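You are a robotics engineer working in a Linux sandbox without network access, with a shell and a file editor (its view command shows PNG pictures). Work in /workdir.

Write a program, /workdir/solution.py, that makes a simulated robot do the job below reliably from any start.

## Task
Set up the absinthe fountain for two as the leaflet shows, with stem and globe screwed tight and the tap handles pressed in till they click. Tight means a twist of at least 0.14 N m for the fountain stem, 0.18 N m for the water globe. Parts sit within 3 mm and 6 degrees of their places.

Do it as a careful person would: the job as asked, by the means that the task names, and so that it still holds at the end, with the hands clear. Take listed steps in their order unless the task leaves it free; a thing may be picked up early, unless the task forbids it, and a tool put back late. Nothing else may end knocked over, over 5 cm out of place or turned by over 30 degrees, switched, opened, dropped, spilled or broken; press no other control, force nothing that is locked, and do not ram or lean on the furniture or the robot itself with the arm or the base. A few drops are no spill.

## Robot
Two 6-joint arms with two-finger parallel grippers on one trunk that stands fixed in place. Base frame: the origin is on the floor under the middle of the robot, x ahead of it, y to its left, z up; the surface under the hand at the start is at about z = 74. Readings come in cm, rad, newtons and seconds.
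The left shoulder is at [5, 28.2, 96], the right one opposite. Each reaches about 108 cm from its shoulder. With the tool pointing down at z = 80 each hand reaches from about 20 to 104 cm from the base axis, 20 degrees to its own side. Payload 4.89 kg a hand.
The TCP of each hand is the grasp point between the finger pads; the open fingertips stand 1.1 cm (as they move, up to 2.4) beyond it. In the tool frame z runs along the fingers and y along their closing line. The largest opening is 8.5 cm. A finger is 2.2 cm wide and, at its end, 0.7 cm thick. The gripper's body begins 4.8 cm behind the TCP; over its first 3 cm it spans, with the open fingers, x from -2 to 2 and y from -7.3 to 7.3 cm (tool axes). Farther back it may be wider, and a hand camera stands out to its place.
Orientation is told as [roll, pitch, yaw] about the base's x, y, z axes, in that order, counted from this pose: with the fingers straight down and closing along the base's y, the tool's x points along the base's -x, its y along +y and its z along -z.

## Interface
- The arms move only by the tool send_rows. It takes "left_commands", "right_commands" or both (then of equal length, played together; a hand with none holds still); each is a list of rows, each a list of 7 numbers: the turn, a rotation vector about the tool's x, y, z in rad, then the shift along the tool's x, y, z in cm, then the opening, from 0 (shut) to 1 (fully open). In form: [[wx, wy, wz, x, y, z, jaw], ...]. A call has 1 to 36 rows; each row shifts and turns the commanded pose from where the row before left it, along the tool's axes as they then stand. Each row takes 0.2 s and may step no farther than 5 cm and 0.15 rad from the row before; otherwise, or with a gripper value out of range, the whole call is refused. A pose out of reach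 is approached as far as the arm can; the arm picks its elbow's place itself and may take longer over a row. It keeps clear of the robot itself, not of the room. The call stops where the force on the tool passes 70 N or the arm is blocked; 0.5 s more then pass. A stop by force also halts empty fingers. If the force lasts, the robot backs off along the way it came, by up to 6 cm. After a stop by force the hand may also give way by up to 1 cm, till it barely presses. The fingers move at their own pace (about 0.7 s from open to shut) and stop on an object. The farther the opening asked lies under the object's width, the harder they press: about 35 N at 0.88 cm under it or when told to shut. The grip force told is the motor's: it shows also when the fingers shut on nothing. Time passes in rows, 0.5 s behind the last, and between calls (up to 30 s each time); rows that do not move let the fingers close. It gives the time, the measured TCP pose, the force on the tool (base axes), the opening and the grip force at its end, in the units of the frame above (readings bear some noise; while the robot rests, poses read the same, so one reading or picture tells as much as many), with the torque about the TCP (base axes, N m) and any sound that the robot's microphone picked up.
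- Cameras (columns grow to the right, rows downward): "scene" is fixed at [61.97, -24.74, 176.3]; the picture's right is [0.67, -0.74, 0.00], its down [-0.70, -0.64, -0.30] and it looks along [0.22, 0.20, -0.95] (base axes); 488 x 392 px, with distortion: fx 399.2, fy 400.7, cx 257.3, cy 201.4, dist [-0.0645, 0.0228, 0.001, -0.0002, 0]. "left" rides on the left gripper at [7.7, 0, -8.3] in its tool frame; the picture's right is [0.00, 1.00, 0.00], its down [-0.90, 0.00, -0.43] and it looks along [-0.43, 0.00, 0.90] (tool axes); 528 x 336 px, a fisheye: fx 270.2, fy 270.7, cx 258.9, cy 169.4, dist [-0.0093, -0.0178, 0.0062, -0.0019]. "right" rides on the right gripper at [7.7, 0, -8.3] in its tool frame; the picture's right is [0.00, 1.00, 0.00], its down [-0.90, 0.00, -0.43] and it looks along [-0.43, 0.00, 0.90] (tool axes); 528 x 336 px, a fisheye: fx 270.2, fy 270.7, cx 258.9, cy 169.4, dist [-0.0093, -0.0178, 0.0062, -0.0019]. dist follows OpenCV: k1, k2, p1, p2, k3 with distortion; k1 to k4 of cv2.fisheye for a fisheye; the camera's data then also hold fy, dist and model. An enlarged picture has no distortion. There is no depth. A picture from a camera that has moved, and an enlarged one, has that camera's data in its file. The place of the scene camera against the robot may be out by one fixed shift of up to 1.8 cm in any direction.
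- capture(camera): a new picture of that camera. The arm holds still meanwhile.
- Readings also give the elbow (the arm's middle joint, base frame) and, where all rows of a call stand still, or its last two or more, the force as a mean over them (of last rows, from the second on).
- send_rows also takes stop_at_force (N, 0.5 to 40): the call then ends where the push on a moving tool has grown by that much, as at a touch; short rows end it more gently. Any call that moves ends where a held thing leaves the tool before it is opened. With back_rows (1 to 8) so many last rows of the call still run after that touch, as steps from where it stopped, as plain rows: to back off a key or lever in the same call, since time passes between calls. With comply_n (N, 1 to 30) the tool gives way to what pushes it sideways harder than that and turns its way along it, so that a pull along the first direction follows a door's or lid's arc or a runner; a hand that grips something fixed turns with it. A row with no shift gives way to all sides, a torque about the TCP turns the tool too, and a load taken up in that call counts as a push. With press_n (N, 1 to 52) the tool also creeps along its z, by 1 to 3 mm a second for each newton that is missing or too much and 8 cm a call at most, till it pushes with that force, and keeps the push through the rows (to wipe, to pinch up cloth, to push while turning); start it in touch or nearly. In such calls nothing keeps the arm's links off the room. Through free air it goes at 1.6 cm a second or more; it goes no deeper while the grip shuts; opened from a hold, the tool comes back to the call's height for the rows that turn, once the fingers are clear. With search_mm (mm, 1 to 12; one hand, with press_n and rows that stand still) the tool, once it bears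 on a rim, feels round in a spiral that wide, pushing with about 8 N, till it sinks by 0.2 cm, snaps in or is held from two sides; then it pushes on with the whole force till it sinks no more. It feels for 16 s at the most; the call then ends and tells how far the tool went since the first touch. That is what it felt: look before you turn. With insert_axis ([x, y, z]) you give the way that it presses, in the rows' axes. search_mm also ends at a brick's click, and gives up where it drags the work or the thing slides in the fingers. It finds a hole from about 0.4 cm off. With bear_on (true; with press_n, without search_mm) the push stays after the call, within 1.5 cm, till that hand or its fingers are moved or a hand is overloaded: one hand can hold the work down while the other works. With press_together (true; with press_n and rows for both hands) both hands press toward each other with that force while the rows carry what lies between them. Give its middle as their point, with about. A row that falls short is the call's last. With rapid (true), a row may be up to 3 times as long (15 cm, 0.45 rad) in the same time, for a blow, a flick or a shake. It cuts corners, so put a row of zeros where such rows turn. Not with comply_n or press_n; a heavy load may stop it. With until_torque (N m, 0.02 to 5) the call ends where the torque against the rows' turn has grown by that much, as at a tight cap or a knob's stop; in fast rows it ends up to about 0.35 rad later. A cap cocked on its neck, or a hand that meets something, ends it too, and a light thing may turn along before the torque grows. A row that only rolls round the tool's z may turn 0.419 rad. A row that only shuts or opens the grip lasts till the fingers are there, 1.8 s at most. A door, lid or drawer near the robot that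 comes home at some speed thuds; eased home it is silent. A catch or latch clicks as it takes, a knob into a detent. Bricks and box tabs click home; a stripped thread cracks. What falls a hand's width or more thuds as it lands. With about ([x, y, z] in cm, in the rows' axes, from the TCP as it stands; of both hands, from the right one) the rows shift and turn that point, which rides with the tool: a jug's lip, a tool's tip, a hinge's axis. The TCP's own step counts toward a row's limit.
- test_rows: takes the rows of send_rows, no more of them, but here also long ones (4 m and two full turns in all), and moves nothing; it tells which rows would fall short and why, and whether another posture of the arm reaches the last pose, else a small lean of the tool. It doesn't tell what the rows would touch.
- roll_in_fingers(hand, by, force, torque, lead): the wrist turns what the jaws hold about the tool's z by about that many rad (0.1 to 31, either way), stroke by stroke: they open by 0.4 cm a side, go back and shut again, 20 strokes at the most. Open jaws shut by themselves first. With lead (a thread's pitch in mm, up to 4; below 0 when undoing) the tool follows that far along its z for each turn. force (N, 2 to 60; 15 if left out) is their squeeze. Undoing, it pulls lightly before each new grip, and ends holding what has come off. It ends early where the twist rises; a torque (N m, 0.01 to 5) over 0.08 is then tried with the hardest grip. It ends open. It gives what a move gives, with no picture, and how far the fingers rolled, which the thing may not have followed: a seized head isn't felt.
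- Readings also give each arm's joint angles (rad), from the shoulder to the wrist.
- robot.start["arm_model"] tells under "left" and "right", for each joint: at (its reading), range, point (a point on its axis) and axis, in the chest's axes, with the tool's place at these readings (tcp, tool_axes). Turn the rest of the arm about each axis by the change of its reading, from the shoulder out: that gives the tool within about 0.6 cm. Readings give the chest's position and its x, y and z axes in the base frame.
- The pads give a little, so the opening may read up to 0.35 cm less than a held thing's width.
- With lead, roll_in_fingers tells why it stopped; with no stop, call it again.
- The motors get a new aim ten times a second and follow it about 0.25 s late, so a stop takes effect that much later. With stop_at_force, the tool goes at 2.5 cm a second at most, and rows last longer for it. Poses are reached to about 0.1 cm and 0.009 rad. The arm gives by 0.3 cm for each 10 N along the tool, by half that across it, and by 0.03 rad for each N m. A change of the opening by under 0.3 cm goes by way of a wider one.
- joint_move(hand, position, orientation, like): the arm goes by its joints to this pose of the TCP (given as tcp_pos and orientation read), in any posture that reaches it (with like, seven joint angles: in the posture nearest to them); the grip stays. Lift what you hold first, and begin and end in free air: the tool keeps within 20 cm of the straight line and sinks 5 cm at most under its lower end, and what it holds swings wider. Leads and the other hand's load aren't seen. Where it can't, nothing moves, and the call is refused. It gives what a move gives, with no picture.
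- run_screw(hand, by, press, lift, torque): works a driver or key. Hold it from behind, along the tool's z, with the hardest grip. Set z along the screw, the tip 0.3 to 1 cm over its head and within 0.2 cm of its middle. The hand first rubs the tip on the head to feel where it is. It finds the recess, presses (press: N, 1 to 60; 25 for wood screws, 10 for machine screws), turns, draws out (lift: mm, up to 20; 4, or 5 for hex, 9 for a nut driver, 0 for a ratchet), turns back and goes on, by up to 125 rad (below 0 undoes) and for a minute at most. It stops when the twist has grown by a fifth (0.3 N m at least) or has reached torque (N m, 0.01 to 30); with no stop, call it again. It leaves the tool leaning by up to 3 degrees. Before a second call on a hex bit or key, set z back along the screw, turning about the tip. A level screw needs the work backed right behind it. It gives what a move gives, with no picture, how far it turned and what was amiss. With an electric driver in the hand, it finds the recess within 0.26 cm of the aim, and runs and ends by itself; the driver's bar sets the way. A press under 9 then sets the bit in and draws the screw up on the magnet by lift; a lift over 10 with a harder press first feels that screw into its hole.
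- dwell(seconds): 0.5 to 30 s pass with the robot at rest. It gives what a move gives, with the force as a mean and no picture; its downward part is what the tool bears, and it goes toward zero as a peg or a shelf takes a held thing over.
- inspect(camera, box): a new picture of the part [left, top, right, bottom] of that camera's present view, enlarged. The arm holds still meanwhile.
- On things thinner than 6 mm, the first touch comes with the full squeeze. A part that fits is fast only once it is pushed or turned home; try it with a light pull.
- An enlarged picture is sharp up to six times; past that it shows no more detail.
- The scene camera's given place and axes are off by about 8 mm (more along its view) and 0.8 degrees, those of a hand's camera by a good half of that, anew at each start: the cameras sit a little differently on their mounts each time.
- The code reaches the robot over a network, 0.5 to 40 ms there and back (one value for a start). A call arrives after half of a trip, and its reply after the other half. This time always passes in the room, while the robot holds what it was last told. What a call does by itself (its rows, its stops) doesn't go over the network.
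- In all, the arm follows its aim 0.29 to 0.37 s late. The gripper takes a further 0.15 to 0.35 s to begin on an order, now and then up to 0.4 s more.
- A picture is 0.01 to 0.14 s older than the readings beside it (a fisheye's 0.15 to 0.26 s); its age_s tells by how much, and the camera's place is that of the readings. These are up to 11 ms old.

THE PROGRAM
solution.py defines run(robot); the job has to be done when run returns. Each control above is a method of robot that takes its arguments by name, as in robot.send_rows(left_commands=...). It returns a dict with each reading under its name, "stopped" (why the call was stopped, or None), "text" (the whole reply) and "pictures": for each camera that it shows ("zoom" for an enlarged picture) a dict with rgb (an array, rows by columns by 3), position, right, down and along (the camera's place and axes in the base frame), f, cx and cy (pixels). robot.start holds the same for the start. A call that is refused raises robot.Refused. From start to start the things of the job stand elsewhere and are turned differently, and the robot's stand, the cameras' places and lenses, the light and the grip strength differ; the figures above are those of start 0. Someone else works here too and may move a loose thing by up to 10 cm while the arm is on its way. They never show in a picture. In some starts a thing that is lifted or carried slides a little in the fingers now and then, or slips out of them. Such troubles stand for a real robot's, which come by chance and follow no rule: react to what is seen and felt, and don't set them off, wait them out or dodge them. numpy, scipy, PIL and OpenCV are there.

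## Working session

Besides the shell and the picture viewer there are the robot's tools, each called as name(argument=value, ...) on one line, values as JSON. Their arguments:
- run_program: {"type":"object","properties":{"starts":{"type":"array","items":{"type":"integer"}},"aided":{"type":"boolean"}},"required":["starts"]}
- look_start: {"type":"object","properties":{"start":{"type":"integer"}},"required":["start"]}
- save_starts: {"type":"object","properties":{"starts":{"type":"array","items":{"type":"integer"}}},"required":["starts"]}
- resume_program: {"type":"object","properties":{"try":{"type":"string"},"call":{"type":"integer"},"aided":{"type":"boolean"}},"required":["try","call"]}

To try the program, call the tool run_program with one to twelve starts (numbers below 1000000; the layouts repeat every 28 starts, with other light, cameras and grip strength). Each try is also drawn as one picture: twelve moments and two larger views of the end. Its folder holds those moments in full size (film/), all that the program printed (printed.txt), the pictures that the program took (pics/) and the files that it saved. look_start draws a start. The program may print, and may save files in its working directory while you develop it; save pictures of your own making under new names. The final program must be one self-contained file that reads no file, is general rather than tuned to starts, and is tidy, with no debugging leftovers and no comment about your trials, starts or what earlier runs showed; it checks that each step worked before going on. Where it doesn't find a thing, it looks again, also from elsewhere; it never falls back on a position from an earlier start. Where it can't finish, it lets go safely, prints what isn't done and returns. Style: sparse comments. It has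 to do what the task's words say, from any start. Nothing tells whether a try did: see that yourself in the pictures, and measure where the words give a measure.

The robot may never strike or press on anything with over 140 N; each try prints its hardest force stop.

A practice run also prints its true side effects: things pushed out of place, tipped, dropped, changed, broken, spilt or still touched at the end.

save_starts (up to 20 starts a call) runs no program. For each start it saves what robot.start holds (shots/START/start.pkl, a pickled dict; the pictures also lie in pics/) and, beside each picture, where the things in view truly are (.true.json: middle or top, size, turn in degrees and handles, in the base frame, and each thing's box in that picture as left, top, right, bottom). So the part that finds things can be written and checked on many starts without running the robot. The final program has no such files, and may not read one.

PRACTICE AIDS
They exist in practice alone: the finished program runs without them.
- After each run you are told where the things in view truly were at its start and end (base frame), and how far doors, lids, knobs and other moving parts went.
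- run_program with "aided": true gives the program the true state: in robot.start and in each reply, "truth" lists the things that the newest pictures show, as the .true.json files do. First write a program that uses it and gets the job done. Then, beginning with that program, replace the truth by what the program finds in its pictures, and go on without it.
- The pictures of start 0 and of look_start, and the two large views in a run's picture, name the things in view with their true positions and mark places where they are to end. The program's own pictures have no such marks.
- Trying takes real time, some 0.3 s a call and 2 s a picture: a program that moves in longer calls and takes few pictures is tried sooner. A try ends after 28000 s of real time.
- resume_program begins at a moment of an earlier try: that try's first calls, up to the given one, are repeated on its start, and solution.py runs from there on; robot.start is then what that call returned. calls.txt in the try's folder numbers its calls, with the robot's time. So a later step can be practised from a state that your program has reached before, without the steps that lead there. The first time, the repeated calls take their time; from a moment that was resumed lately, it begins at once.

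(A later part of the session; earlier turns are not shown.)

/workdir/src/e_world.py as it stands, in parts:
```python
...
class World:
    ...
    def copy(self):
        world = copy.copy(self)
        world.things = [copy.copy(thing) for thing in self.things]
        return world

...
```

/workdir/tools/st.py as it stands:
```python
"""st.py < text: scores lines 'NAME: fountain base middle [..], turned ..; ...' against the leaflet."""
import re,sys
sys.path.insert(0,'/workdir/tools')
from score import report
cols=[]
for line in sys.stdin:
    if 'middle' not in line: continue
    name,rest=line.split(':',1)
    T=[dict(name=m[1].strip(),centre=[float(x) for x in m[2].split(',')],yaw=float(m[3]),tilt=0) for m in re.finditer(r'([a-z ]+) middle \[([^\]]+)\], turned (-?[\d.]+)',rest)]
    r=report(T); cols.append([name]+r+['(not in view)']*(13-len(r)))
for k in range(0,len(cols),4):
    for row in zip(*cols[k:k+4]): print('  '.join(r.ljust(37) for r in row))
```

run_program(starts=[29,30,34,38,44,48])

```text
start 29: the program ran to its end; ended at 1226 s after 592 calls; force stops 0; side effects: none; picture: runs/020_start29/film.png
truly, at the start (base frame, cm): fountain base middle [88.3, 12.5, 76.6], turned 99.0 degrees; tap crossbar middle [65.2, 14.4, 75.1], turned -87.0 degrees; ice basket middle [64.9, -2.2, 75.9], turned -90.0 degrees; fountain lid middle [73.4, -1.0, 76.0], turned 35.0 degrees; absinthe glass middle [90.2, -12.8, 79.3], turned 120.0 degrees; slotted spoon middle [63.1, -17.2, 75.3], turned -90.0 degrees; sugar cube middle [76.4, -18.2, 74.8], turned 125.0 degrees; absinthe glass middle [89.2, -29.4, 79.3], turned 39.0 degrees; slotted spoon middle [69.9, -17.2, 75.3], turned -90.0 degrees; sugar cube middle [61.5, -27.8,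 74.8], turned 34.0 degrees; fountain stem middle [77.0, 37.3, 84.3], turned -4.0 degrees; tap handle middle [72.9, 18.1, 75.9], turned -105.0 degrees; tap handle middle [71.9, 27.9, 75.9], turned 84.0 degrees; water globe middle [88.0, 46.3, 80.7], turned 8.0 degrees; spoon rest middle [66.5, -17.5, 74.6], turned -90.0 degrees; drying block middle [63.8, 36.0, 75.0], turned -90.0 degrees
truly, at the end (base frame, cm): fountain base middle [88.4, 12.3, 76.6], turned 99.0 degrees; tap crossbar middle [88.4, 12.3, 94.1], turned -82.0 degrees; ice basket middle [88.4, 12.4, 107.7], turned -120.0 degrees; fountain lid middle [88.4, 12.4, 110.9], turned 2.0 degrees; absinthe glass middle [89.9, 2.9, 81.1], turned -158.0 degrees; slotted spoon middle [89.6, 22.3, 86.5], turned 9.0 degrees; sugar cube middle [89.9, 2.8, 87.4], turned 100.0 degrees; absinthe glass middle [86.9, 21.8, 81.1], turned 47.0 degrees; slotted spoon middle [92.6, 3.3, 86.5], turned 9.0 degrees; sugar cube middle [87.0, 21.9, 87.4], turned 6.0 degrees; fountain stem middle [88.4, 12.3, 87.2], turned 37.0 degrees; tap handle middle [89.3, 6.0, 95.5], turned 98.0 degrees; tap handle middle [87.4, 18.6, 95.5], turned -80.0 degrees; water globe middle [88.4, 12.3, 102.0], turned 49.0 degrees
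The fountain is set up.

start 30: the program ran to its end; ended at 1338 s after 678 calls; force stops 0; side effects: none; picture: runs/020_start30/film.png
truly, at the start (base frame, cm): fountain base middle [88.0, 8.0, 76.6], turned -90.0 degrees; tap crossbar middle [73.1, 14.7, 75.1], turned 130.0 degrees; ice basket middle [66.1, 0.9, 75.9], turned 168.0 degrees; fountain lid middle [100.5, 1.9, 76.0], turned -171.0 degrees; absinthe glass middle [87.6, -22.7, 79.3], turned 102.0 degrees; slotted spoon middle [71.5, -17.7, 75.3], turned -120.0 degrees; sugar cube middle [81.7, -9.4, 74.8], turned 11.0 degrees; absinthe glass middle [99.4, -12.1, 79.3], turned 122.0 degrees; slotted spoon middle [77.4, -21.0, 75.3], turned -120.0 degrees; sugar cube middle [92.7, -30.2, 74.8], turned 90.0 degrees; fountain stem middle [85.6, 33.5, 84.3], turned -1.0 degrees; tap handle middle [68.9, 27.0, 75.9], turned -73.0 degrees; tap handle middle [77.5, 33.6, 75.9], turned -1.0 degrees; water globe middle [106.3, 30.4, 80.7], turned -68.0 degrees; drying block middle [68.8, 36.0, 75.0], turned -90.0 degrees; spoon rest middle [74.3, -19.6, 74.6], turned -120.0 degrees
truly, at the end (base frame, cm): fountain base middle [88.0, 8.0, 76.6], turned -91.0 degrees; tap crossbar middle [88.0, 7.9, 94.1], turned 90.0 degrees; ice basket middle [88.1, 8.0, 107.7], turned 132.0 degrees; fountain lid middle [88.2, 8.0, 110.9], turned -73.0 degrees; absinthe glass middle [88.1, 17.6, 81.1], turned 100.0 degrees; slotted spoon middle [85.5, 17.7, 86.5], turned 179.0 degrees; sugar cube middle [87.9, -1.7, 87.4], turned 89.0 degrees; absinthe glass middle [88.0, -1.7, 81.1], turned 147.0 degrees; slotted spoon middle [85.3, -1.7, 86.5], turned 180.0 degrees; sugar cube middle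 [88.2, 17.6, 87.4], turned -1.0 degrees; fountain stem middle [88.0, 8.0, 87.2], turned 21.0 degrees; tap handle middle [87.9, 1.5, 95.5], turned 90.0 degrees; tap handle middle [88.1, 14.3, 95.5], turned -89.0 degrees; water globe middle [88.0, 8.0, 102.0], turned -44.0 degrees
The fountain is set up.

start 34: the program ran to its end; ended at 1501 s after 743 calls; force stops 0; side effects: none; picture: runs/020_start34/film.png
truly, at the start (base frame, cm): fountain base middle [95.1, 4.4, 76.6], turned 76.0 degrees; tap crossbar middle [69.8, 9.5, 75.1], turned -87.0 degrees; ice basket middle [86.9, -18.9, 75.9], turned -167.0 degrees; fountain lid middle [78.5, 10.8, 76.0], turned -27.0 degrees; absinthe glass middle [93.7, -33.9, 79.3], turned -155.0 degrees; slotted spoon middle [69.1, -25.4, 75.3], turned -98.0 degrees; sugar cube middle [84.3, -33.3, 74.8], turned -166.0 degrees; absinthe glass middle [73.2, -10.2, 79.3], turned -172.0 degrees; slotted spoon middle [75.9, -26.3, 75.3], turned -98.0 degrees; sugar cube middle [71.7, -38.0, 74.8], turned -62.0 degrees; fountain stem middle [80.2, 33.8, 84.3], turned -2.0 degrees; tap handle middle [63.9, 17.3, 75.9], turned -51.0 degrees; tap handle middle [65.6, 43.4, 75.9], turned 131.0 degrees; water globe middle [93.0, 41.7, 80.7], turned 178.0 degrees; spoon rest middle [72.5, -26.1, 74.6], turned -98.0 degrees; drying block middle [68.8, 31.0, 75.0], turned -90.0 degrees
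truly, at the end (base frame, cm): fountain base middle [95.1, 4.7, 76.6], turned 76.0 degrees; tap crossbar middle [95.1, 4.8, 94.1], turned -103.0 degrees; ice basket middle [95.0, 4.8, 107.7], turned -150.0 degrees; fountain lid middle [95.0, 4.8, 110.9], turned -80.0 degrees; absinthe glass middle [92.8, -4.8, 81.1], turned -140.0 degrees; slotted spoon middle [95.3, -5.5, 86.5], turned -13.0 degrees; absinthe glass middle [97.2, 14.1, 81.1], turned 132.0 degrees; slotted spoon middle [99.9, 13.6, 86.5], turned -13.0 degrees; sugar cube middle [92.8, -4.8, 87.4], turned -12.0 degrees; fountain stem middle [95.1, 4.7, 87.2], turned 18.0 degrees; tap handle middle [96.4, 11.0, 95.5], turned -104.0 degrees; tap handle middle [93.7, -1.5, 95.5], turned 79.0 degrees; water globe middle [95.1, 4.7, 102.0], turned 168.0 degrees
At the stem: the sugar was not between the fingers as planned
The fountain is set up.

start 38: the program ran to its end; ended at 1263 s after 632 calls; force stops 0; side effects: none; picture: runs/020_start38/film.png
truly, at the start (base frame, cm): fountain base middle [83.0, -2.0, 76.6], turned -90.0 degrees; tap crossbar middle [61.3, 5.8, 75.1], turned 87.0 degrees; ice basket middle [67.3, -13.4, 75.9], turned 163.0 degrees; fountain lid middle [95.4, -1.2, 76.0], turned -6.0 degrees; absinthe glass middle [84.9, -29.7, 79.3], turned -134.0 degrees; slotted spoon middle [68.0, -33.4, 75.3], turned -98.0 degrees; sugar cube middle [60.1, -11.3, 74.8], turned -155.0 degrees; absinthe glass middle [95.4, -13.3, 79.3], turned -97.0 degrees; slotted spoon middle [74.8, -34.4, 75.3], turned -98.0 degrees; sugar cube middle [84.3, -39.1, 74.8], turned 112.0 degrees; fountain stem middle [78.0, 26.4, 84.3], turned 6.0 degrees; tap handle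 middle [70.1, 9.5, 75.9], turned 155.0 degrees; tap handle middle [72.3, -5.0, 75.9], turned 13.0 degrees; water globe middle [105.9, 30.3, 79.0], turned -141.0 degrees; drying block middle [63.8, 26.0, 75.0], turned -90.0 degrees; spoon rest middle [71.4, -34.1, 74.6], turned -98.0 degrees
truly, at the end (base frame, cm): fountain base middle [83.0, -2.1, 76.6], turned -90.0 degrees; tap crossbar middle [83.0, -2.0, 94.1], turned 90.0 degrees; ice basket middle [83.0, -2.1, 107.7], turned 135.0 degrees; fountain lid middle [83.0, -2.0, 110.9], turned -14.0 degrees; absinthe glass middle [83.0, -11.7, 81.1], turned -107.0 degrees; slotted spoon middle [80.3, -11.7, 86.5], turned 180.0 degrees; sugar cube middle [83.0, 7.6, 87.4], turned 89.0 degrees; absinthe glass middle [83.0, 7.6, 81.1], turned 168.0 degrees; slotted spoon middle [80.3, 7.6, 86.5], turned -180.0 degrees; sugar cube middle [82.9, -11.6, 87.4], turned -178.0 degrees; fountain stem middle [83.0, -2.1, 87.2], turned 26.0 degrees; tap handle middle [83.0, 4.4, 95.5], turned 90.0 degrees; tap handle middle [83.0, -8.4, 95.5], turned 89.0 degrees; water globe middle [83.0, -2.1, 102.0], turned -80.0 degrees; back bar lamp switch rocker middle [67.0, 58.5, 119.3], turned to 7.0 degrees (shut -7.0, open 7.0)
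truly, parts that move: back bar lamp switch rocker turns from -7 (shut) to 7 (open) degrees: 7 at the start, 7 to 7 on the way, 7 at the end
The fountain is set up.

start 44: the program ran to its end; ended at 1371 s after 693 calls; force stops 0; side effects: none; picture: runs/020_start44/film.png
truly, at the start (base frame, cm): fountain base middle [90.4, 8.4, 76.6], turned 90.0 degrees; tap crossbar middle [75.9, 13.7, 75.1], turned 102.0 degrees; ice basket middle [82.8, -32.5, 75.9], turned 115.0 degrees; fountain lid middle [85.9, -15.6, 76.0], turned 46.0 degrees; absinthe glass middle [97.8, -33.7, 79.3], turned 9.0 degrees; slotted spoon middle [68.3, -21.3, 75.3], turned -87.0 degrees; sugar cube middle [93.5, -23.9, 74.8], turned -82.0 degrees; absinthe glass middle [95.8, -14.0, 79.3], turned -108.0 degrees; slotted spoon middle [75.1, -21.0, 75.3], turned -87.0 degrees; sugar cube middle [80.2, -1.4, 74.8], turned 86.0 degrees; fountain stem middle [86.7, 34.8, 84.3], turned -16.0 degrees; tap handle middle [67.4, 15.9, 75.9], turned -148.0 degrees; tap handle middle [75.6, -1.4, 75.9], turned -22.0 degrees; water globe middle [101.6, 38.5, 80.7], turned -158.0 degrees; drying block middle [68.8, 31.0, 75.0], turned -90.0 degrees; spoon rest middle [71.7, -21.4, 74.6], turned -87.0 degrees
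truly, at the end (base frame, cm): fountain base middle [90.3, 8.4, 76.6], turned 90.0 degrees; tap crossbar middle [90.3, 8.3, 94.1], turned 91.0 degrees; ice basket middle [90.5, 8.4, 107.7], turned 138.0 degrees; fountain lid middle [90.5, 8.4, 110.9], turned 69.0 degrees; absinthe glass middle [90.3, 18.1, 81.1], turned 6.0 degrees; slotted spoon middle [93.1, 18.0, 86.5], turned 0.0 degrees; sugar cube middle [90.4, 18.1, 87.4], turned -180.0 degrees; absinthe glass middle [90.3, -1.3, 81.1], turned -78.0 degrees; slotted spoon middle [93.0, -1.3, 86.5], turned 0.0 degrees; sugar cube middle [90.3, -1.3, 87.4], turned 180.0 degrees; fountain stem middle [90.3, 8.4, 87.2], turned 30.0 degrees; tap handle middle [90.2, 14.7, 95.5], turned 89.0 degrees; tap handle middle [90.5, 1.9, 95.5], turned -88.0 degrees; water globe middle [90.3, 8.4, 102.0], turned -128.0 degrees
truly, parts that move: back bar lamp switch rocker turns from -7 (shut) to 7 (open) degrees: 7 at the start, 7 to 7 on the way, 7 at the end
The fountain is set up.

start 48: the program ran to its end; ended at 1295 s after 638 calls; force stops 0; side effects: none; picture: runs/020_start48/film.png
truly, at the start (base frame, cm): fountain base middle [87.6, 7.2, 76.6], turned -95.0 degrees; tap crossbar middle [64.0, 19.2, 75.1], turned -117.0 degrees; ice basket middle [69.4, 3.8, 75.9], turned -160.0 degrees; fountain lid middle [74.2, -4.9, 76.0], turned 82.0 degrees; absinthe glass middle [81.9, -14.7, 79.3], turned 19.0 degrees; slotted spoon middle [66.7, -19.0, 75.3], turned -82.0 degrees; sugar cube middle [67.6, -31.1, 74.8], turned -69.0 degrees; absinthe glass middle [87.0, -29.7, 79.3], turned 37.0 degrees; slotted spoon middle [73.4, -18.0, 75.3], turned -82.0 degrees; sugar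 cube middle [89.4, -11.6, 74.8], turned 106.0 degrees; fountain stem middle [74.8, 36.5, 84.3], turned 0.0 degrees; tap handle middle [76.6, 19.6, 75.9], turned 20.0 degrees; tap handle middle [95.9, 33.6, 75.9], turned -39.0 degrees; water globe middle [84.7, 32.8, 81.9], turned 176.0 degrees; spoon rest middle [70.1, -18.8, 74.6], turned -82.0 degrees; drying block middle [63.8, 36.0, 75.0], turned -90.0 degrees
truly, at the end (base frame, cm): fountain base middle [87.5, 7.2, 76.6], turned -95.0 degrees; tap crossbar middle [87.5, 7.2, 94.1], turned 85.0 degrees; ice basket middle [87.4, 7.1, 107.7], turned 159.0 degrees; fountain lid middle [87.4, 7.2, 110.9], turned 14.0 degrees; absinthe glass middle [88.3, 16.8, 81.1], turned -36.0 degrees; slotted spoon middle [84.1, -2.2, 86.5], turned 176.0 degrees; sugar cube middle [86.6, -2.5, 87.4], turned -5.0 degrees; absinthe glass middle [86.7, -2.5, 81.1], turned 69.0 degrees; slotted spoon middle [85.6, 17.0, 86.5], turned 175.0 degrees; sugar cube middle [88.4, 16.8, 87.4], turned -6.0 degrees; fountain stem middle [87.5, 7.2, 87.2], turned 14.0 degrees; tap handle middle [88.0, 13.6, 95.5], turned -95.0 degrees; tap handle middle [86.9, 0.8, 95.5], turned -96.0 degrees; water globe middle [87.5, 7.2, 102.0], turned -171.0 degrees
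The fountain is set up.
```

```bash
cd /workdir && python tools/st.py <<'E'
29: fountain base middle [88.4, 12.3, 76.6], turned 99.0 degrees; tap crossbar middle [88.4, 12.3, 94.1], turned -82.0 degrees; ice basket middle [88.4, 12.4, 107.7], turned -120.0 degrees; fountain lid middle [88.4, 12.4, 110.9], turned 2.0 degrees; absinthe glass middle [89.9, 2.9, 81.1], turned -158.0 degrees; slotted spoon middle [89.6, 22.3, 86.5], turned 9.0 degrees; sugar cube middle [89.9, 2.8, 87.4], turned 100.0 degrees; absinthe glass middle [86.9, 21.8, 81.1], turned 47.0 degrees; slotted spoon middle [92.6, 3.3, 86.5], turned 9.0 degrees; sugar cube middle [87.0, 21.9, 87.4], turned 6.0 degrees; fountain stem middle [88.4, 12.3, 87.2], turned 37.0 degrees; tap handle middle [89.3, 6.0, 95.5], turned 98.0 degrees; tap handle middle [87.4, 18.6, 95.5], turned -80.0 degrees; water globe middle [88.4, 12.3, 102.0], turned 49.0 degrees
30: fountain base middle [88.0, 8.0, 76.6], turned -91.0 degrees; tap crossbar middle [88.0, 7.9, 94.1], turned 90.0 degrees; ice basket middle [88.1, 8.0, 107.7], turned 132.0 degrees; fountain lid middle [88.2, 8.0, 110.9], turned -73.0 degrees; absinthe glass middle [88.1, 17.6, 81.1], turned 100.0 degrees; slotted spoon middle [85.5, 17.7, 86.5], turned 179.0 degrees; sugar cube middle [87.9, -1.7, 87.4], turned 89.0 degrees; absinthe glass middle [88.0, -1.7, 81.1], turned 147.0 degrees; slotted spoon middle [85.3, -1.7, 86.5], turned 180.0 degrees; sugar cube middle [88.2, 17.6, 87.4], turned -1.0 degrees; fountain stem middle [88.0, 8.0, 87.2], turned 21.0 degrees; tap handle middle [87.9, 1.5, 95.5], turned 90.0 degrees; tap handle middle [88.1, 14.3, 95.5], turned -89.0 degrees; water globe middle [88.0, 8.0, 102.0], turned -44.0 degrees
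34: fountain base middle [95.1, 4.7, 76.6], turned 76.0 degrees; tap crossbar middle [95.1, 4.8, 94.1], turned -103.0 degrees; ice basket middle [95.0, 4.8, 107.7], turned -150.0 degrees; fountain lid middle [95.0, 4.8, 110.9], turned -80.0 degrees; absinthe glass middle [92.8, -4.8, 81.1], turned -140.0 degrees; slotted spoon middle [95.3, -5.5, 86.5], turned -13.0 degrees; absinthe glass middle [97.2, 14.1, 81.1], turned 132.0 degrees; slotted spoon middle [99.9, 13.6, 86.5], turned -13.0 degrees; sugar cube middle [92.8, -4.8, 87.4], turned -12.0 degrees; fountain stem middle [95.1, 4.7, 87.2], turned 18.0 degrees; tap handle middle [96.4, 11.0, 95.5], turned -104.0 degrees; tap handle middle [93.7, -1.5, 95.5], turned 79.0 degrees; water globe middle [95.1, 4.7, 102.0], turned 168.0 degrees
38: fountain base middle [83.0, -2.1, 76.6], turned -90.0 degrees; tap crossbar middle [83.0, -2.0, 94.1], turned 90.0 degrees; ice basket middle [83.0, -2.1, 107.7], turned 135.0 degrees; fountain lid middle [83.0, -2.0, 110.9], turned -14.0 degrees; absinthe glass middle [83.0, -11.7, 81.1], turned -107.0 degrees; slotted spoon middle [80.3, -11.7, 86.5], turned 180.0 degrees; sugar cube middle [83.0, 7.6, 87.4], turned 89.0 degrees; absinthe glass middle [83.0, 7.6, 81.1], turned 168.0 degrees; slotted spoon middle [80.3, 7.6, 86.5], turned -180.0 degrees; sugar cube middle [82.9, -11.6, 87.4], turned -178.0 degrees; fountain stem middle [83.0, -2.1, 87.2], turned 26.0 degrees; tap handle middle [83.0, 4.4, 95.5], turned 90.0 degrees; tap handle middle [83.0, -8.4, 95.5], turned 89.0 degrees; water globe middle [83.0, -2.1, 102.0], turned -80.0 degrees
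44: fountain base middle [90.3, 8.4, 76.6], turned 90.0 degrees; tap crossbar middle [90.3, 8.3, 94.1], turned 91.0 degrees; ice basket middle [90.5, 8.4, 107.7], turned 138.0 degrees; fountain lid middle [90.5, 8.4, 110.9], turned 69.0 degrees; absinthe glass middle [90.3, 18.1, 81.1], turned 6.0 degrees; slotted spoon middle [93.1, 18.0, 86.5], turned 0.0 degrees; sugar cube middle [90.4, 18.1, 87.4], turned -180.0 degrees; absinthe glass middle [90.3, -1.3, 81.1], turned -78.0 degrees; slotted spoon middle [93.0, -1.3, 86.5], turned 0.0 degrees; sugar cube middle [90.3, -1.3, 87.4], turned 180.0 degrees; fountain stem middle [90.3, 8.4, 87.2], turned 30.0 degrees; tap handle middle [90.2, 14.7, 95.5], turned 89.0 degrees; tap handle middle [90.5, 1.9, 95.5], turned -88.0 degrees; water globe middle [90.3, 8.4, 102.0], turned -128.0 degrees
48: fountain base middle [87.5, 7.2, 76.6], turned -95.0 degrees; tap crossbar middle [87.5, 7.2, 94.1], turned 85.0 degrees; ice basket middle [87.4, 7.1, 107.7], turned 159.0 degrees; fountain lid middle [87.4, 7.2, 110.9], turned 14.0 degrees; absinthe glass middle [88.3, 16.8, 81.1], turned -36.0 degrees; slotted spoon middle [84.1, -2.2, 86.5], turned 176.0 degrees; sugar cube middle [86.6, -2.5, 87.4], turned -5.0 degrees; absinthe glass middle [86.7, -2.5, 81.1], turned 69.0 degrees; slotted spoon middle [85.6, 17.0, 86.5], turned 175.0 degrees; sugar cube middle [88.4, 16.8, 87.4], turned -6.0 degrees; fountain stem middle [87.5, 7.2, 87.2], turned 14.0 degrees; tap handle middle [88.0, 13.6, 95.5], turned -95.0 degrees; tap handle middle [86.9, 0.8, 95.5], turned -96.0 degrees; water globe middle [87.5, 7.2, 102.0], turned -171.0 degrees
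E
```

```text
29                                     30                                     34                                     38                                   
stem    0.00  0.00  0.00 |0.00    0 0  stem    0.00  0.00  0.00 |0.00    0 0  stem    0.00  0.00  0.00 |0.00    0 0  stem    0.00  0.00  0.00 |0.00    0 0
crossb  0.00  0.00  0.00 |0.00   -1 0  crossb  0.10  0.00  0.00 |0.10    1 0  crossb  0.10  0.02  0.00 |0.10    1 0  crossb -0.10  0.00  0.00 |0.10    0 0
handle  0.04  0.10  0.00 |0.10   -1 0  handle  0.10 -0.01  0.00 |0.10    2 0  handle  0.05 -0.14  0.00 |0.15    3 0  handle -0.10  0.00  0.00 |0.10    0 0
handle -0.02  0.00  0.00 |0.02    1 0  handle  0.10  0.01  0.00 |0.10    1 0  handle  0.03  0.26  0.00 |0.26!   0 0  handle -0.10 -0.00  0.00 |0.10   -1 0
globe   0.00  0.00  0.00 |0.00    0 0  globe   0.00  0.00  0.00 |0.00    0 0  globe   0.00  0.00  0.00 |0.00    0 0  globe   0.00  0.00  0.00 |0.00    0 0
basket  0.10 -0.02  0.00 |0.10    0 0  basket -0.00  0.10  0.00 |0.10    0 0  basket  0.07  0.12  0.00 |0.14    0 0  basket  0.00  0.00  0.00 |0.00    0 0
lid     0.10 -0.02  0.00 |0.10    0 0  lid    -0.00  0.20  0.00 |0.20    0 0  lid     0.07  0.12  0.00 |0.14    0 0  lid    -0.10  0.00  0.00 |0.10    0 0
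glass   0.18 -0.01  0.00 |0.18    0 0  glass   0.10 -0.07  0.00 |0.12    0 0  glass  -0.07 -0.07  0.00 |0.10    0 0  glass   0.00  0.00  0.00 |0.00    0 0
glass  -0.08 -0.00  0.00 |0.08    0 0  glass  -0.00  0.17  0.00 |0.17    0 0  glass  -0.07  0.24  0.00 |0.25    0 0  glass  -0.10 -0.00  0.00 |0.10    0 0
spoon   0.15 -0.09  0.00 |0.18    0 0  spoon   0.05 -0.02  0.00 |0.05    0 0  spoon  -0.15 -0.01  0.00 |0.15    1 0  spoon   0.00 -0.05  0.00 |0.05    0 0
spoon  -0.01 -0.10  0.00 |0.10    0 0  spoon   0.05  0.12  0.00 |0.13    1 0  spoon   0.10  0.15  0.00 |0.17    1 0  spoon  -0.10 -0.05  0.00 |0.11    0 0
cube    0.08  0.00  0.00 |0.08    1 0  cube    0.10  0.03  0.00 |0.10    0 0  cube   -0.07 -0.07  0.00 |0.10    2 0  cube    0.00  0.00  0.00 |0.00   -1 0
cube    0.00 -0.12  0.00 |0.12   -3 0  cube    0.00  0.07  0.00 |0.07    0 0  (not in view)                          cube   -0.20 -0.10  0.00 |0.22    2 0
44                                     48                                   
stem    0.00  0.00  0.00 |0.00    0 0  stem    0.00  0.00  0.00 |0.00    0 0
crossb -0.10 -0.00  0.00 |0.10    1 0  crossb  0.00  0.00  0.00 |0.00    0 0
handle -0.10 -0.20  0.00 |0.22    2 0  handle -0.02 -0.06  0.00 |0.06    0 0
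handle -0.10  0.10  0.00 |0.14   -1 0  handle  0.03 -0.04  0.00 |0.05   -1 0
globe   0.00  0.00  0.00 |0.00    0 0  globe   0.00  0.00  0.00 |0.00    0 0
basket  0.00 -0.20  0.00 |0.20    0 0  basket  0.11 -0.09  0.00 |0.14    0 0
lid     0.00 -0.20  0.00 |0.20    0 0  lid     0.01 -0.10  0.00 |0.10    0 0
glass  -0.00 -0.00  0.00 |0.00    0 0  glass   0.07 -0.04  0.00 |0.08    0 0
glass   0.00  0.00  0.00 |0.00    0 0  glass   0.03  0.05  0.00 |0.06    0 0
spoon  -0.00 -0.05  0.00 |0.05    0 0  spoon   0.10 -0.10  0.00 |0.14    0 0
spoon  -0.10 -0.15  0.00 |0.18    0 0  spoon  -0.04  0.08  0.00 |0.09    1 0
cube   -0.00 -0.00  0.00 |0.00    0 0  cube    0.06  0.06  0.00 |0.08   -1 0
cube    0.00 -0.10  0.00 |0.10    0 0  cube    0.04 -0.05  0.00 |0.07    0 0
```

View /workdir/runs/020_start34/film.png

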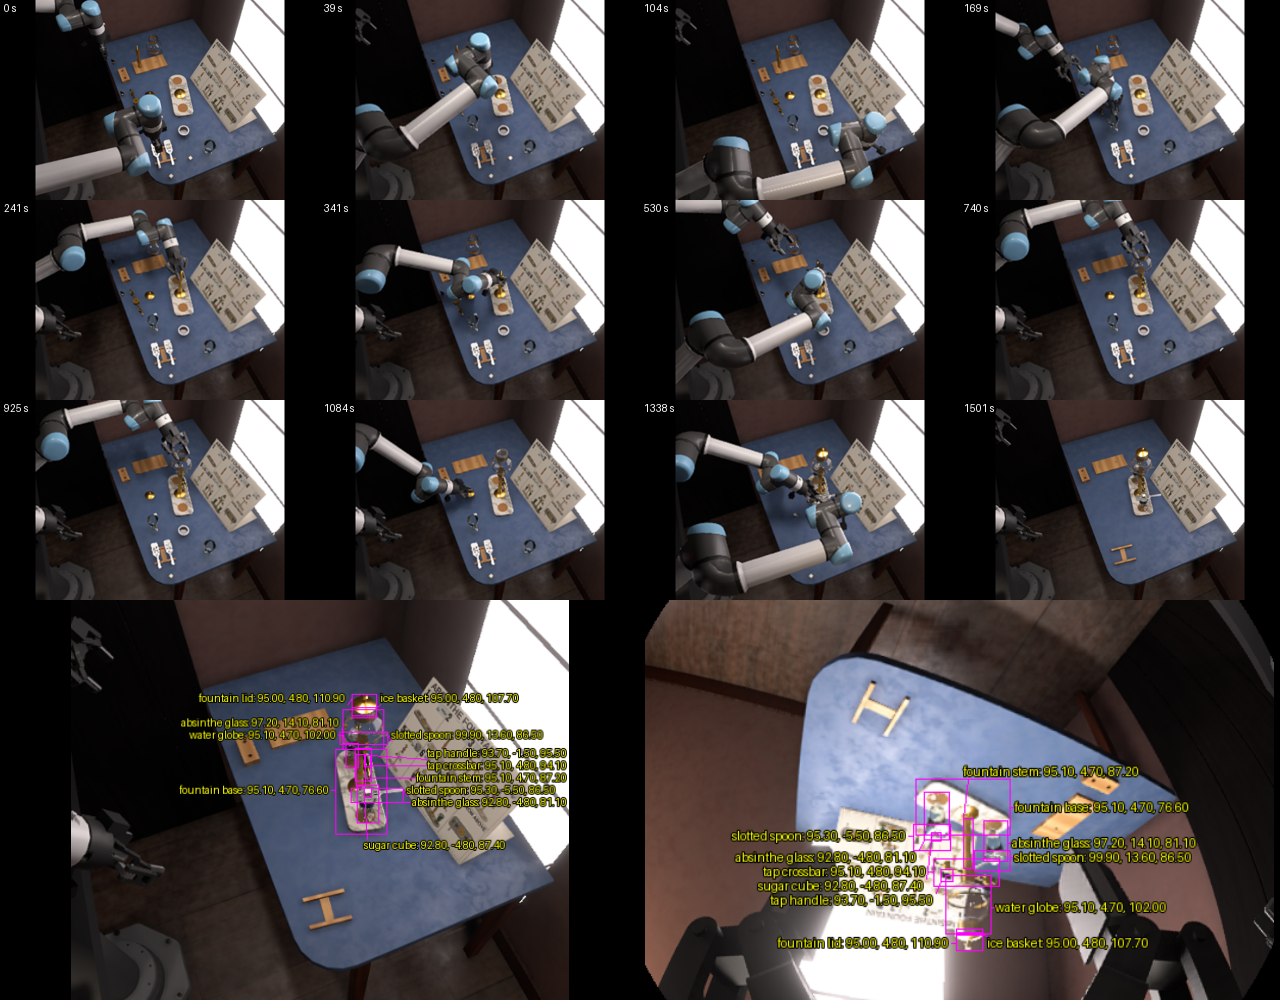

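```bash
cd /workdir && ls runs/020_start34/pics | tail -8; python - <<'E'
from PIL import Image
import glob
f=sorted(glob.glob('runs/020_start34/pics/*.png'))[-4:]
ims=[Image.open(x) for x in f]
print([i.size for i in ims])
W=sum(i.size[0] for i in ims[:2]); 
M=Image.new('RGB',(1300,1000))
for k,i in enumerate(ims):
    i=i.copy(); i.thumbnail((650,500)); M.paste(i,((k%2)*650,(k//2)*500))
M.save('/tmp/m34.png')
E
grep -n "" runs/020_start34/calls.txt | sed -n 1,90p | cut -c1-200
```

```text
798_zoom.json
798_zoom.png
799_zoom.json
799_zoom.png
800_zoom.json
800_zoom.png
801_zoom.json
801_zoom.png
[(528, 528), (528, 528), (528, 528), (528, 528)]
1:1 1.5 s send_rows
2:2 3.8 s send_rows
3:3 3.8 s capture
4:4 3.8 s capture
5:5 6.5 s send_rows
6:6 6.5 s capture
7:7 6.6 s capture
8:8 10.2 s send_rows
9:9 10.3 s capture
10:10 10.3 s capture
11:11 10.4 s capture
12:12 15.8 s send_rows
13:13 15.8 s inspect
14:14 15.9 s capture
15:15 18.8 s send_rows
16:16 18.8 s inspect
17:17 21.7 s send_rows
18:18 21.8 s inspect
19:19 25.8 s send_rows
20:20 25.9 s inspect
21:21 25.9 s capture
22:22 31.0 s send_rows
23:23 35.3 s send_rows
24:24 35.4 s inspect
25:25 35.4 s capture
26:26 38.9 s send_rows
27:27 38.9 s inspect
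28:28 41.6 s send_rows
29:29 41.6 s inspect
30:30 44.3 s send_rows
31:31 44.4 s inspect
32:32 44.4 s capture
33:33 49.5 s send_rows
34:34 64.2 s capture
35:35 64.2 s capture
36:36 64.3 s inspect
37:37 64.3 s inspect
38:38 75.8 s send_rows
39:39 75.8 s inspect
40:40 79.8 s send_rows
41:41 81.1 s send_rows
42:42 82.4 s send_rows
43:43 83.8 s send_rows
44:44 87.9 s send_rows
45:45 92.8 s send_rows
46:46 94.3 s send_rows
47:47 94.3 s capture
48:48 94.4 s capture
49:49 94.4 s inspect
50:50 94.5 s inspect
51:51 98.9 s send_rows
52:52 98.9 s capture
53:53 104.2 s send_rows
54:54 104.3 s capture
55:55 109.5 s send_rows
56:56 115.5 s send_rows
57:57 115.5 s capture
58:58 118.4 s send_rows
59:59 118.4 s capture
60:60 124.3 s send_rows
61:61 129.2 s send_rows
62:62 129.3 s inspect
63:63 134.2 s send_rows
64:64 134.2 s inspect
65:65 139.7 s send_rows
66:66 150.8 s send_rows
67:67 150.9 s inspect
68:68 154.6 s send_rows
69:69 155.8 s send_rows
70:70 157.1 s send_rows
71:71 159.6 s send_rows
72:72 164.7 s send_rows
73:73 168.8 s send_rows
74:74 168.8 s inspect
75:75 168.9 s inspect
76:76 170.8 s send_rows
77:77 172.1 s send_rows
78:78 175.9 s send_rows
79:79 177.2 s send_rows
80:80 181.2 s send_rows
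81:81 185.3 s send_rows
82:82 190.9 s send_rows
83:83 192.4 s send_rows
84:84 192.4 s capture
85:85 192.5 s capture
86:86 192.5 s inspect
87:87 192.6 s inspect
88:88 197.6 s send_rows
89:89 197.6 s inspect
90:90 201.3 s send_rows
```

View /tmp/m34.png

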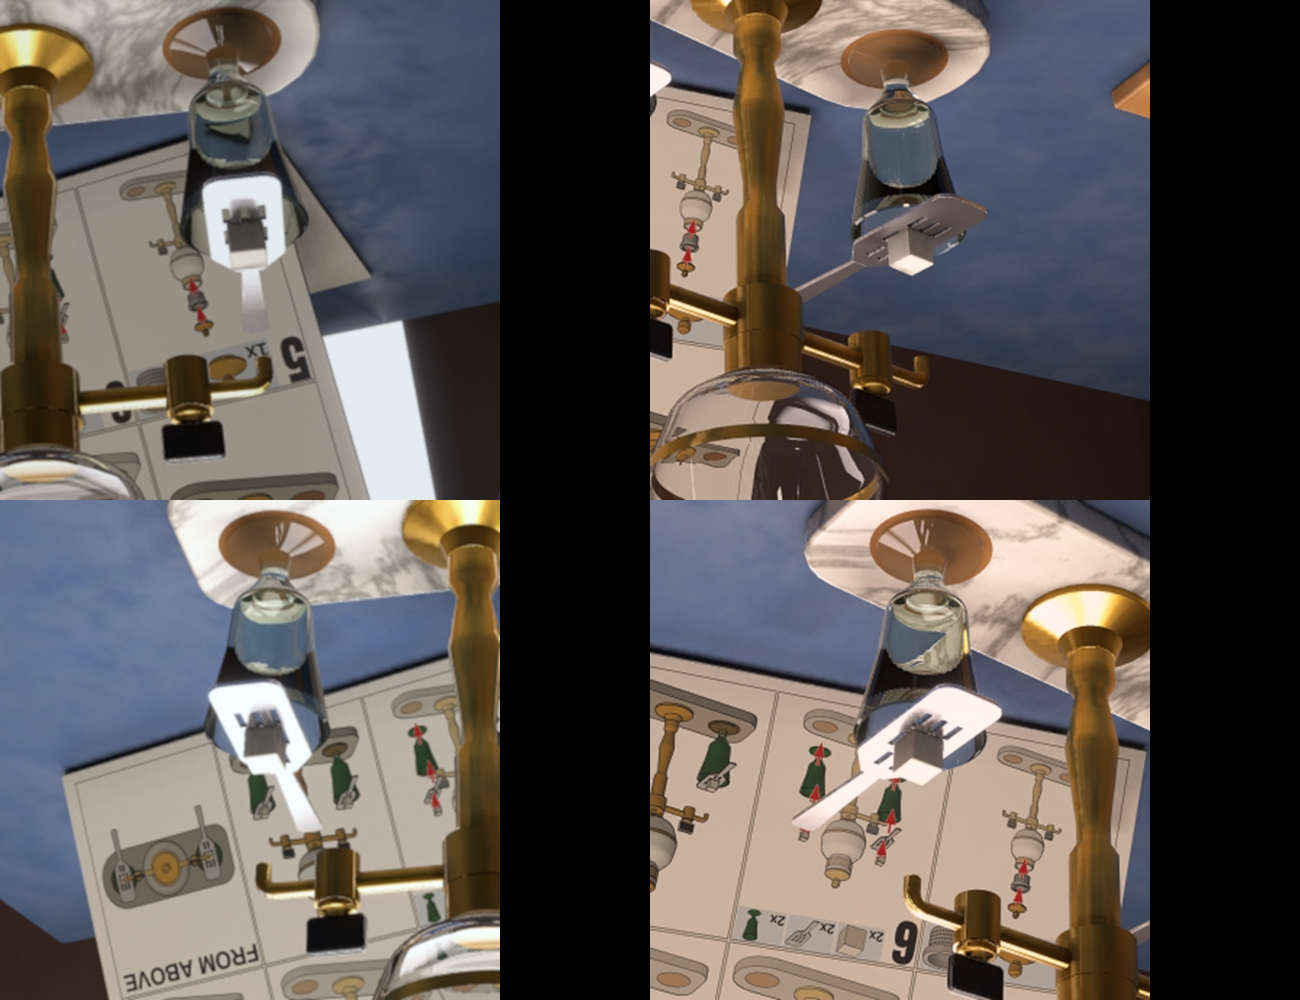

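```bash
cd /workdir && ls runs/020_start34/pics/*.png | sed -n 15,45p | xargs -n1 basename | tr '\n' ' '; cat src/f_robot.py; sed -n 1,110p src/i_plan.py
```

```text
023_zoom.png 024_left.png 028_zoom.png 029_right.png 032_zoom.png 034_zoom.png 037_zoom.png 038_right.png 041_left.png 043_right.png 044_zoom.png 045_zoom.png 048_zoom.png 059_left.png 060_right.png 061_zoom.png 062_zoom.png 064_right.png 067_right.png 071_left.png 073_left.png 077_zoom.png 080_zoom.png 084_zoom.png 093_zoom.png 094_zoom.png 105_left.png 106_right.png 107_zoom.png 108_zoom.png 110_zoom.png 

# ---------------------------------------------------------------- moving and looking

def eased(length, top, gain):
    """Fractions of a way, with steps that grow and shrink by gain and stay under top."""
    n = 1
    while True:
        steps = np.minimum(np.minimum(np.arange(1, n + 1), np.arange(n, 0, -1)) * gain, top)
        if steps.sum() >= length:
            return np.cumsum(steps) / steps.sum()
        n += 1


class Rig:
    """latched: whether the last sound of a catch was that of taking, not of coming loose."""

    def __init__(self, robot, world):
        self.robot, self.world, self.arms, self.latched = robot, world, world.arms, False
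        self.read(robot.start)

    def listen(self, reply):
        for sound in re.findall(r"\b(snap|click|pop)", " ".join(re.findall("heard.*", reply.get("text") or ""))):
            self.latched = sound != "pop"
        return reply

    def read(self, reply):
        self.listen(reply)
        for hand, arm in self.arms.items():
            arm.T, arm.width = tool_pose(reply, hand), reply[hand + "_gripper_width"]
            arm.force = vec(*reply.get(hand + "_mean force", reply[hand + "_ft_force"]))
            arm.torque = vec(*reply[hand + "_ft_torque"])
            if arm.load is not None:
                arm.load.T = arm.T @ arm.grip
            if arm.aim is None or norm((arm.aim - arm.T)[:3, 3]) > 1.5 or angle_between(arm.aim, arm.T) > 0.08:
                arm.aim = arm.T

    def check_loads(self):
        for arm in self.arms.values():
            if arm.load is not None and arm.width < arm.opening + 0.13:
                thing, arm.load = arm.load, None
                raise Lost(thing, "slipped out of the fingers")

    def follow(self, ways, still=2, **options):
        """Sends the hands through their lists of poses; returns why it stopped early, if it did."""
        rows, count = {}, max(map(len, ways.values())) + still
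        for hand, poses in ways.items():
            arm = self.arms[hand]
            steps = [inv(a) @ b for a, b in zip([arm.aim, *poses], poses)]
            steps += [np.eye(4)] * (count - len(steps))
            jaw = min(1.0, arm.opening / FULL_OPENING)
            rows[hand] = [[*rotvec(D[:3, :3]).tolist(), *D[:3, 3].tolist(), jaw] for D in steps]
        for first in range(0, count, 36):
            reply = self.robot.send_rows(**{h + "_commands": r[first:first + 36] for h, r in rows.items()}, **options)
            for hand, poses in ways.items():
                if reply["stopped"]:
                    self.arms[hand].aim = None
                elif poses:
                    self.arms[hand].aim = poses[min(first + 35, len(poses) - 1)]
            self.read(reply)
            self.check_loads()
            if reply["stopped"]:
                break
        return reply["stopped"]

    def line(self, hand, goal, speed=2.0, still=2, **options):
        A = self.arms[hand].aim
        d, w = goal[:3, 3] - A[:3, 3], rotvec(A[:3, :3].T @ goal[:3, :3])
        poses = [pose(A[:3, 3] + s * d, A[:3, :3] @ rot(s * w)) for s in eased(max(norm(d), 32 * norm(w)), speed, 0.7)]
        return self.follow({hand: poses}, still, **options)

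    def shift(self, hand, d, speed=2.0, **options):
        return self.line(hand, shifted(self.arms[hand].aim, d), speed, **options)

    def travel(self, hand, goal):
        if not any(self.reach(hand, goal, self.world.but(seed=seed)) for seed in range(4)):
            raise Trouble(f"there is no free way for the {hand} arm")

    def reach(self, hand, goal, world):
        """Takes the hand to a pose, if there is a free way in that world."""
        arm = self.arms[hand]
        path = world.route(hand, arm.T, goal, arm.gape(), arm.carried())
        if path is None:
            return False
        path[0] = joints_for(hand, arm.aim)[0]
        poses = []
        for a, b in zip(path, path[1:]):
            T = arm_at(hand, np.linspace(a, b, 17))[0]
            turn = Rotation.from_matrix(T[1:, :3, :3] @ T[:-1, :3, :3].transpose(0, 2, 1)).magnitude()
            length = 16 * max(np.linalg.norm(np.diff(T[:, :3, 3], axis=0), axis=1).max(), 32 * turn.max())
            poses += list(arm_at(hand, a + np.outer(eased(length, 4.4, 1.5 if arm.load is None else 1.0), b - a))[0])
        stopped = self.follow({hand: poses}, still=3)
        if stopped:
            raise Trouble(f"the {hand} arm was stopped on its way: {stopped}")
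        arm.aim = pose(arm.T[:3, 3], arm.aim[:3, :3])
        return True

    def settle(self, hand, point, goal, within=0.06, tries=4):
        """Shifts the hand till a point of the tool frame is at the goal, sideways."""
        arm = self.arms[hand]
        for _ in range(tries):
            miss = goal - apply(arm.T, point)
            if norm(miss[:2]) < within and abs(miss[2]) < 2.5 * within:
                break
            self.follow({hand: [shifted(arm.aim, 0.85 * miss)]})

    def jaws(self, hand, opening):
        self.arms[hand].opening = opening
        self.follow({hand: []}, still=1)

    def view(self, camera, picture):
        view = View(picture, camera)
        if camera != "scene":
            arm = self.arms[camera]
            view.tool, view.T, view.opening = arm.T, arm.T @ arm.mount, arm.width
        view.others = [part for arm in self.arms.values() if arm.hand != camera for part in arm.parts()]
        return view

    def capture(self, camera):
        return self.view(camera, self.listen(self.robot.capture(camera=camera))["pictures"][camera])

    def zoom(self, hand, points):
        """A picture of the points from where the hand is, enlarged as far as they allow."""
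        lens = self.view(hand, self.robot.start["pictures"][hand])
        uv = np.clip(lens.project(points), 0, lens.size)
        half = max(0.56 * np.ptp(uv, axis=0).max() + 8, 37)
        if half > 150:
            return self.capture(hand)
        centre = np.clip((uv.min(0) + uv.max(0)) / 2, half, lens.size - half)
        box = np.r_[centre - half, centre + half].round().astype(int).tolist()
        return self.view(hand, self.listen(self.robot.inspect(camera=hand, box=box))["pictures"]["zoom"])


# ---------------------------------------------------------------- choosing grips

class Hold:
    """Where the pads take a thing: the contact's place and width, and how far past it the pads end.
    down: the pitch along which that is measured; flush: the pads are first lowered onto what it lies on;
    rough: the width is only a bound; frame: the axes, within the thing's own, in which all this is given."""

    def __init__(self, z, width, reach, x=0.0, azimuths=(0,), pitches=(0, 12, *range(22, 87, 8)), squeeze=1.0,
                 play=1.0, liked=35, merit=0.0, down=0, flush=False, rough=False, frame=pose()):
        self.point, self.width, self.flush, self.rough = apply(frame, (x, 0, z)), width, flush, rough
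        self.shut, self.open = 0 if rough else max(width - squeeze, 0), min(width + 2 * play, FULL_OPENING)
        self.least = 0.3 if rough else max(self.shut + 0.14, width - 0.45)
        tip = fingertip(width)
        pad = np.mgrid[-1.1:1.1:23j, 0:0:1j, tip - 3.75:tip:76j].reshape(3, -1).T
        self.grips = []
        for azimuth, pitch, roll in itertools.product(azimuths, pitches, (0, math.pi)):
            R = tool_axes(rad(azimuth), rad(pitch), roll)
            depth = pad @ R.T @ tool_axes(rad(azimuth), rad(down))[:, 2]
            contact = pad[np.abs(depth.max() - depth - reach) < 0.05].mean(0)
            self.grips.append((self, frame @ pose((x, 0, z) - R @ contact, R), merit - 0.02 * abs(pitch - liked)))


HOLDS = {
    "stem": [Hold(13.2, 2.3, 1.6, play=1.3)],
    "bar": [Hold(1.25, 3.35, 1.0, azimuths=(-22.5, 22.5), play=0.95), Hold(1.25, 3.6, 1.0, play=0.8, merit=-2)],
    "handle": [Hold(3.1, 0.6, 0.85, play=0.9, liked=25, merit=1.5), Hold(3.1, 2.54, 0.85, azimuths=(90,), play=0.7)],
    "globe": [Hold(12.6, 5.8, 1.0, pitches=range(14, 105, 8), play=1.35)],
    "basket": [Hold(3.5, 5.8, 0.75, squeeze=0.6, liked=20)],
    "lid": [Hold(3.15, 1.8, 0.95, squeeze=0.7, play=0.8, liked=25)],
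    "glass": [Hold(10.2, 5.7, 1.3, squeeze=0.6, play=1.4, liked=50)],
    "spoon": [Hold(0.1, 0.95, 0.8, x=2.4, azimuths=(0, 180), play=0.7, merit=0.3),
              Hold(0.1, 3.4, 0.8, x=-6.3, play=0.6),
              Hold(0.25, 0.95, 0.1, x=2.4, azimuths=(0, 180), play=0.7, merit=-3, flush=True),
              Hold(0.25, 3.4, 0.1, x=-5.6, play=0.6, merit=-3, flush=True)],
    "sugar": [Hold(0.95, 1.6, 0.7, pitches=(0, 12, 22, 30, *range(36, 87, 4)), squeeze=0.4, play=0.7)],
}
# Further holds for a part that has toppled.
FALLEN_HOLDS = {
    "bar": [Hold(0, 1.0, 0.7, x=3.4, azimuths=(0, 180), pitches=(0, 12, 24), play=0.8, liked=0,
                 frame=pose((0, 0, 1.32), rot([a, 0, 0]))) for a in (math.pi / 2, -math.pi / 2)],
    "handle": [Hold(3.0, 2.54, 0.35, azimuths=(90,), pitches=range(60, 115, 9), down=106, play=0.7),
               Hold(3.1, 0.6, 0.85, pitches=range(32, 100, 9), down=68, play=0.9)],
    "globe": [Hold(0.85, 3.2, 0.9, pitches=range(94, 150, 9), down=180, liked=110, merit=-3)],
}
# Heights over a part's place: where it starts to enter, and where it is let go.
ENTRY = {"stem": HUB_STUD, "bar": STEM_STUD, "handle": PIN, "globe": STEM_STUD - BAR_Z, "basket": BASKET_DEPTH,
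         "lid": LID_PLUG}
RELEASE = {"basket": 0.45, "spoon": 0.08, "sugar": 0.08}
LIFT, HOVER = 2.5, 1.5
# Tilts and heights at which a toppled part may be let go: it comes to stand from them, or at least onto its side.
RIGHTING = {"stem": [(0, 0), (0, 0.8)], "glass": [(0, 0), (0, 0.8)], "bar": [(35, 0), (45, 0), (55, 0)],
            "basket": [(0, 0), (20, 0), (82, 0)], "lid": [(0, 0), (25, 0), (40, 0)]}
# The twist that counts as tight, and that aimed at: more on the stem, or it would turn on with the globe.
TWIST = {"stem": (0.14, 0.33), "globe": (0.18, 0.255)}
TURN = math.pi / 12


def grips_on(thing):
    holds = HOLDS[thing.kind] + (FALLEN_HOLDS.get(thing.kind, []) if thing.lies() else [])
    return [grip for hold in holds for grip in hold.grips]


def rough_holds(thing, whim):
    """Holds from above across a part, however it lies; the narrowest and most central ones first."""
    skin, azimuths = thing.skin(), np.radians(np.arange(0, 180, 1.5))
    centre, across = skin.mean(0), arm_plane(azimuths)[1]
    spans = across @ (skin - centre).T
    widths, rng = np.ptp(spans, axis=1), np.random.default_rng(round(100 * whim))
    ways = itertools.product(np.roll(range(len(widths)), -widths.argmin())[::10], (0, 0.27, -0.27))
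    for k, aside in sorted(ways, key=lambda way: widths[way[0]] + 8 * abs(way[1]) + whim * rng.normal()):
        frame = inv(thing.T) @ pose(centre + across[k] * (spans[k].max() - widths[k] / 2), rot_z(azimuths[k]))
        reach = min(centre[2] - skin[:, 2].min() - 0.15, 1.3)
        if widths[k] < 6.5 and reach > 0.4:
            yield Hold(0, widths[k], reach + fingertip(widths[k]) - fingertip(0.7 * widths[k]),
                       aside * thing.shape.radius, (0, 180), range(5, 76, 10), play=0.5, rough=True, frame=frame)


def lift_of(thing):
    """A long thing that lies sags between the pads, and is lifted higher."""
    return 7.0 if thing.lies() and thing.kind in TWIST else LIFT


def alike(T, shape):
    """The poses in which the shape looks as it does at T."""
    count = shape.turns or 24
    return np.array([T @ pose(R=rot_z(2 * math.pi * k / count)) for k in range(count)])


def aligned(T, reference, shape):
    """Of the poses that look like T, the one nearest the reference."""
    a = yaw_of(inv(T) @ reference)
    return T @ pose(R=rot_z(a - wrap(a, 2 * math.pi / shape.turns) if shape.turns else a))


def room_along(world, hand, poses, ways, opening, near, skip=()):
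    """The slack at five points of straight ways that start at the poses; negative where the arm cannot follow."""
    T = np.repeat(poses[:, None], 5, 1)
    T[..., :3, 3] += np.reshape(ways, (-1, 1, 3)) * vec(0, 0.15, 0.35, 0.6, 1)[:, None]
    q = joints_for(hand, T).reshape(len(poses), 5, 6)
    free = (joint_room(q).min(1) > 0.02 + 0.15 * world.margin) & (np.abs(np.diff(q, axis=1)).max((1, 2)) < 0.5)
    room = np.full((len(poses), 5), -99.0)
    for k in np.array_split(np.flatnonzero(free), 1 + free.sum() // 60) if free.any() else ():
        room[k] = world.slack(hand, q[k].reshape(-1, 6), opening, skip, near=near).reshape(-1, 5)
    return room


def ways_out(world, hand, tools, opening, near):
    """For tool poses at a thing: the best way to draw the open fingers off it, and the slack on that way."""
```

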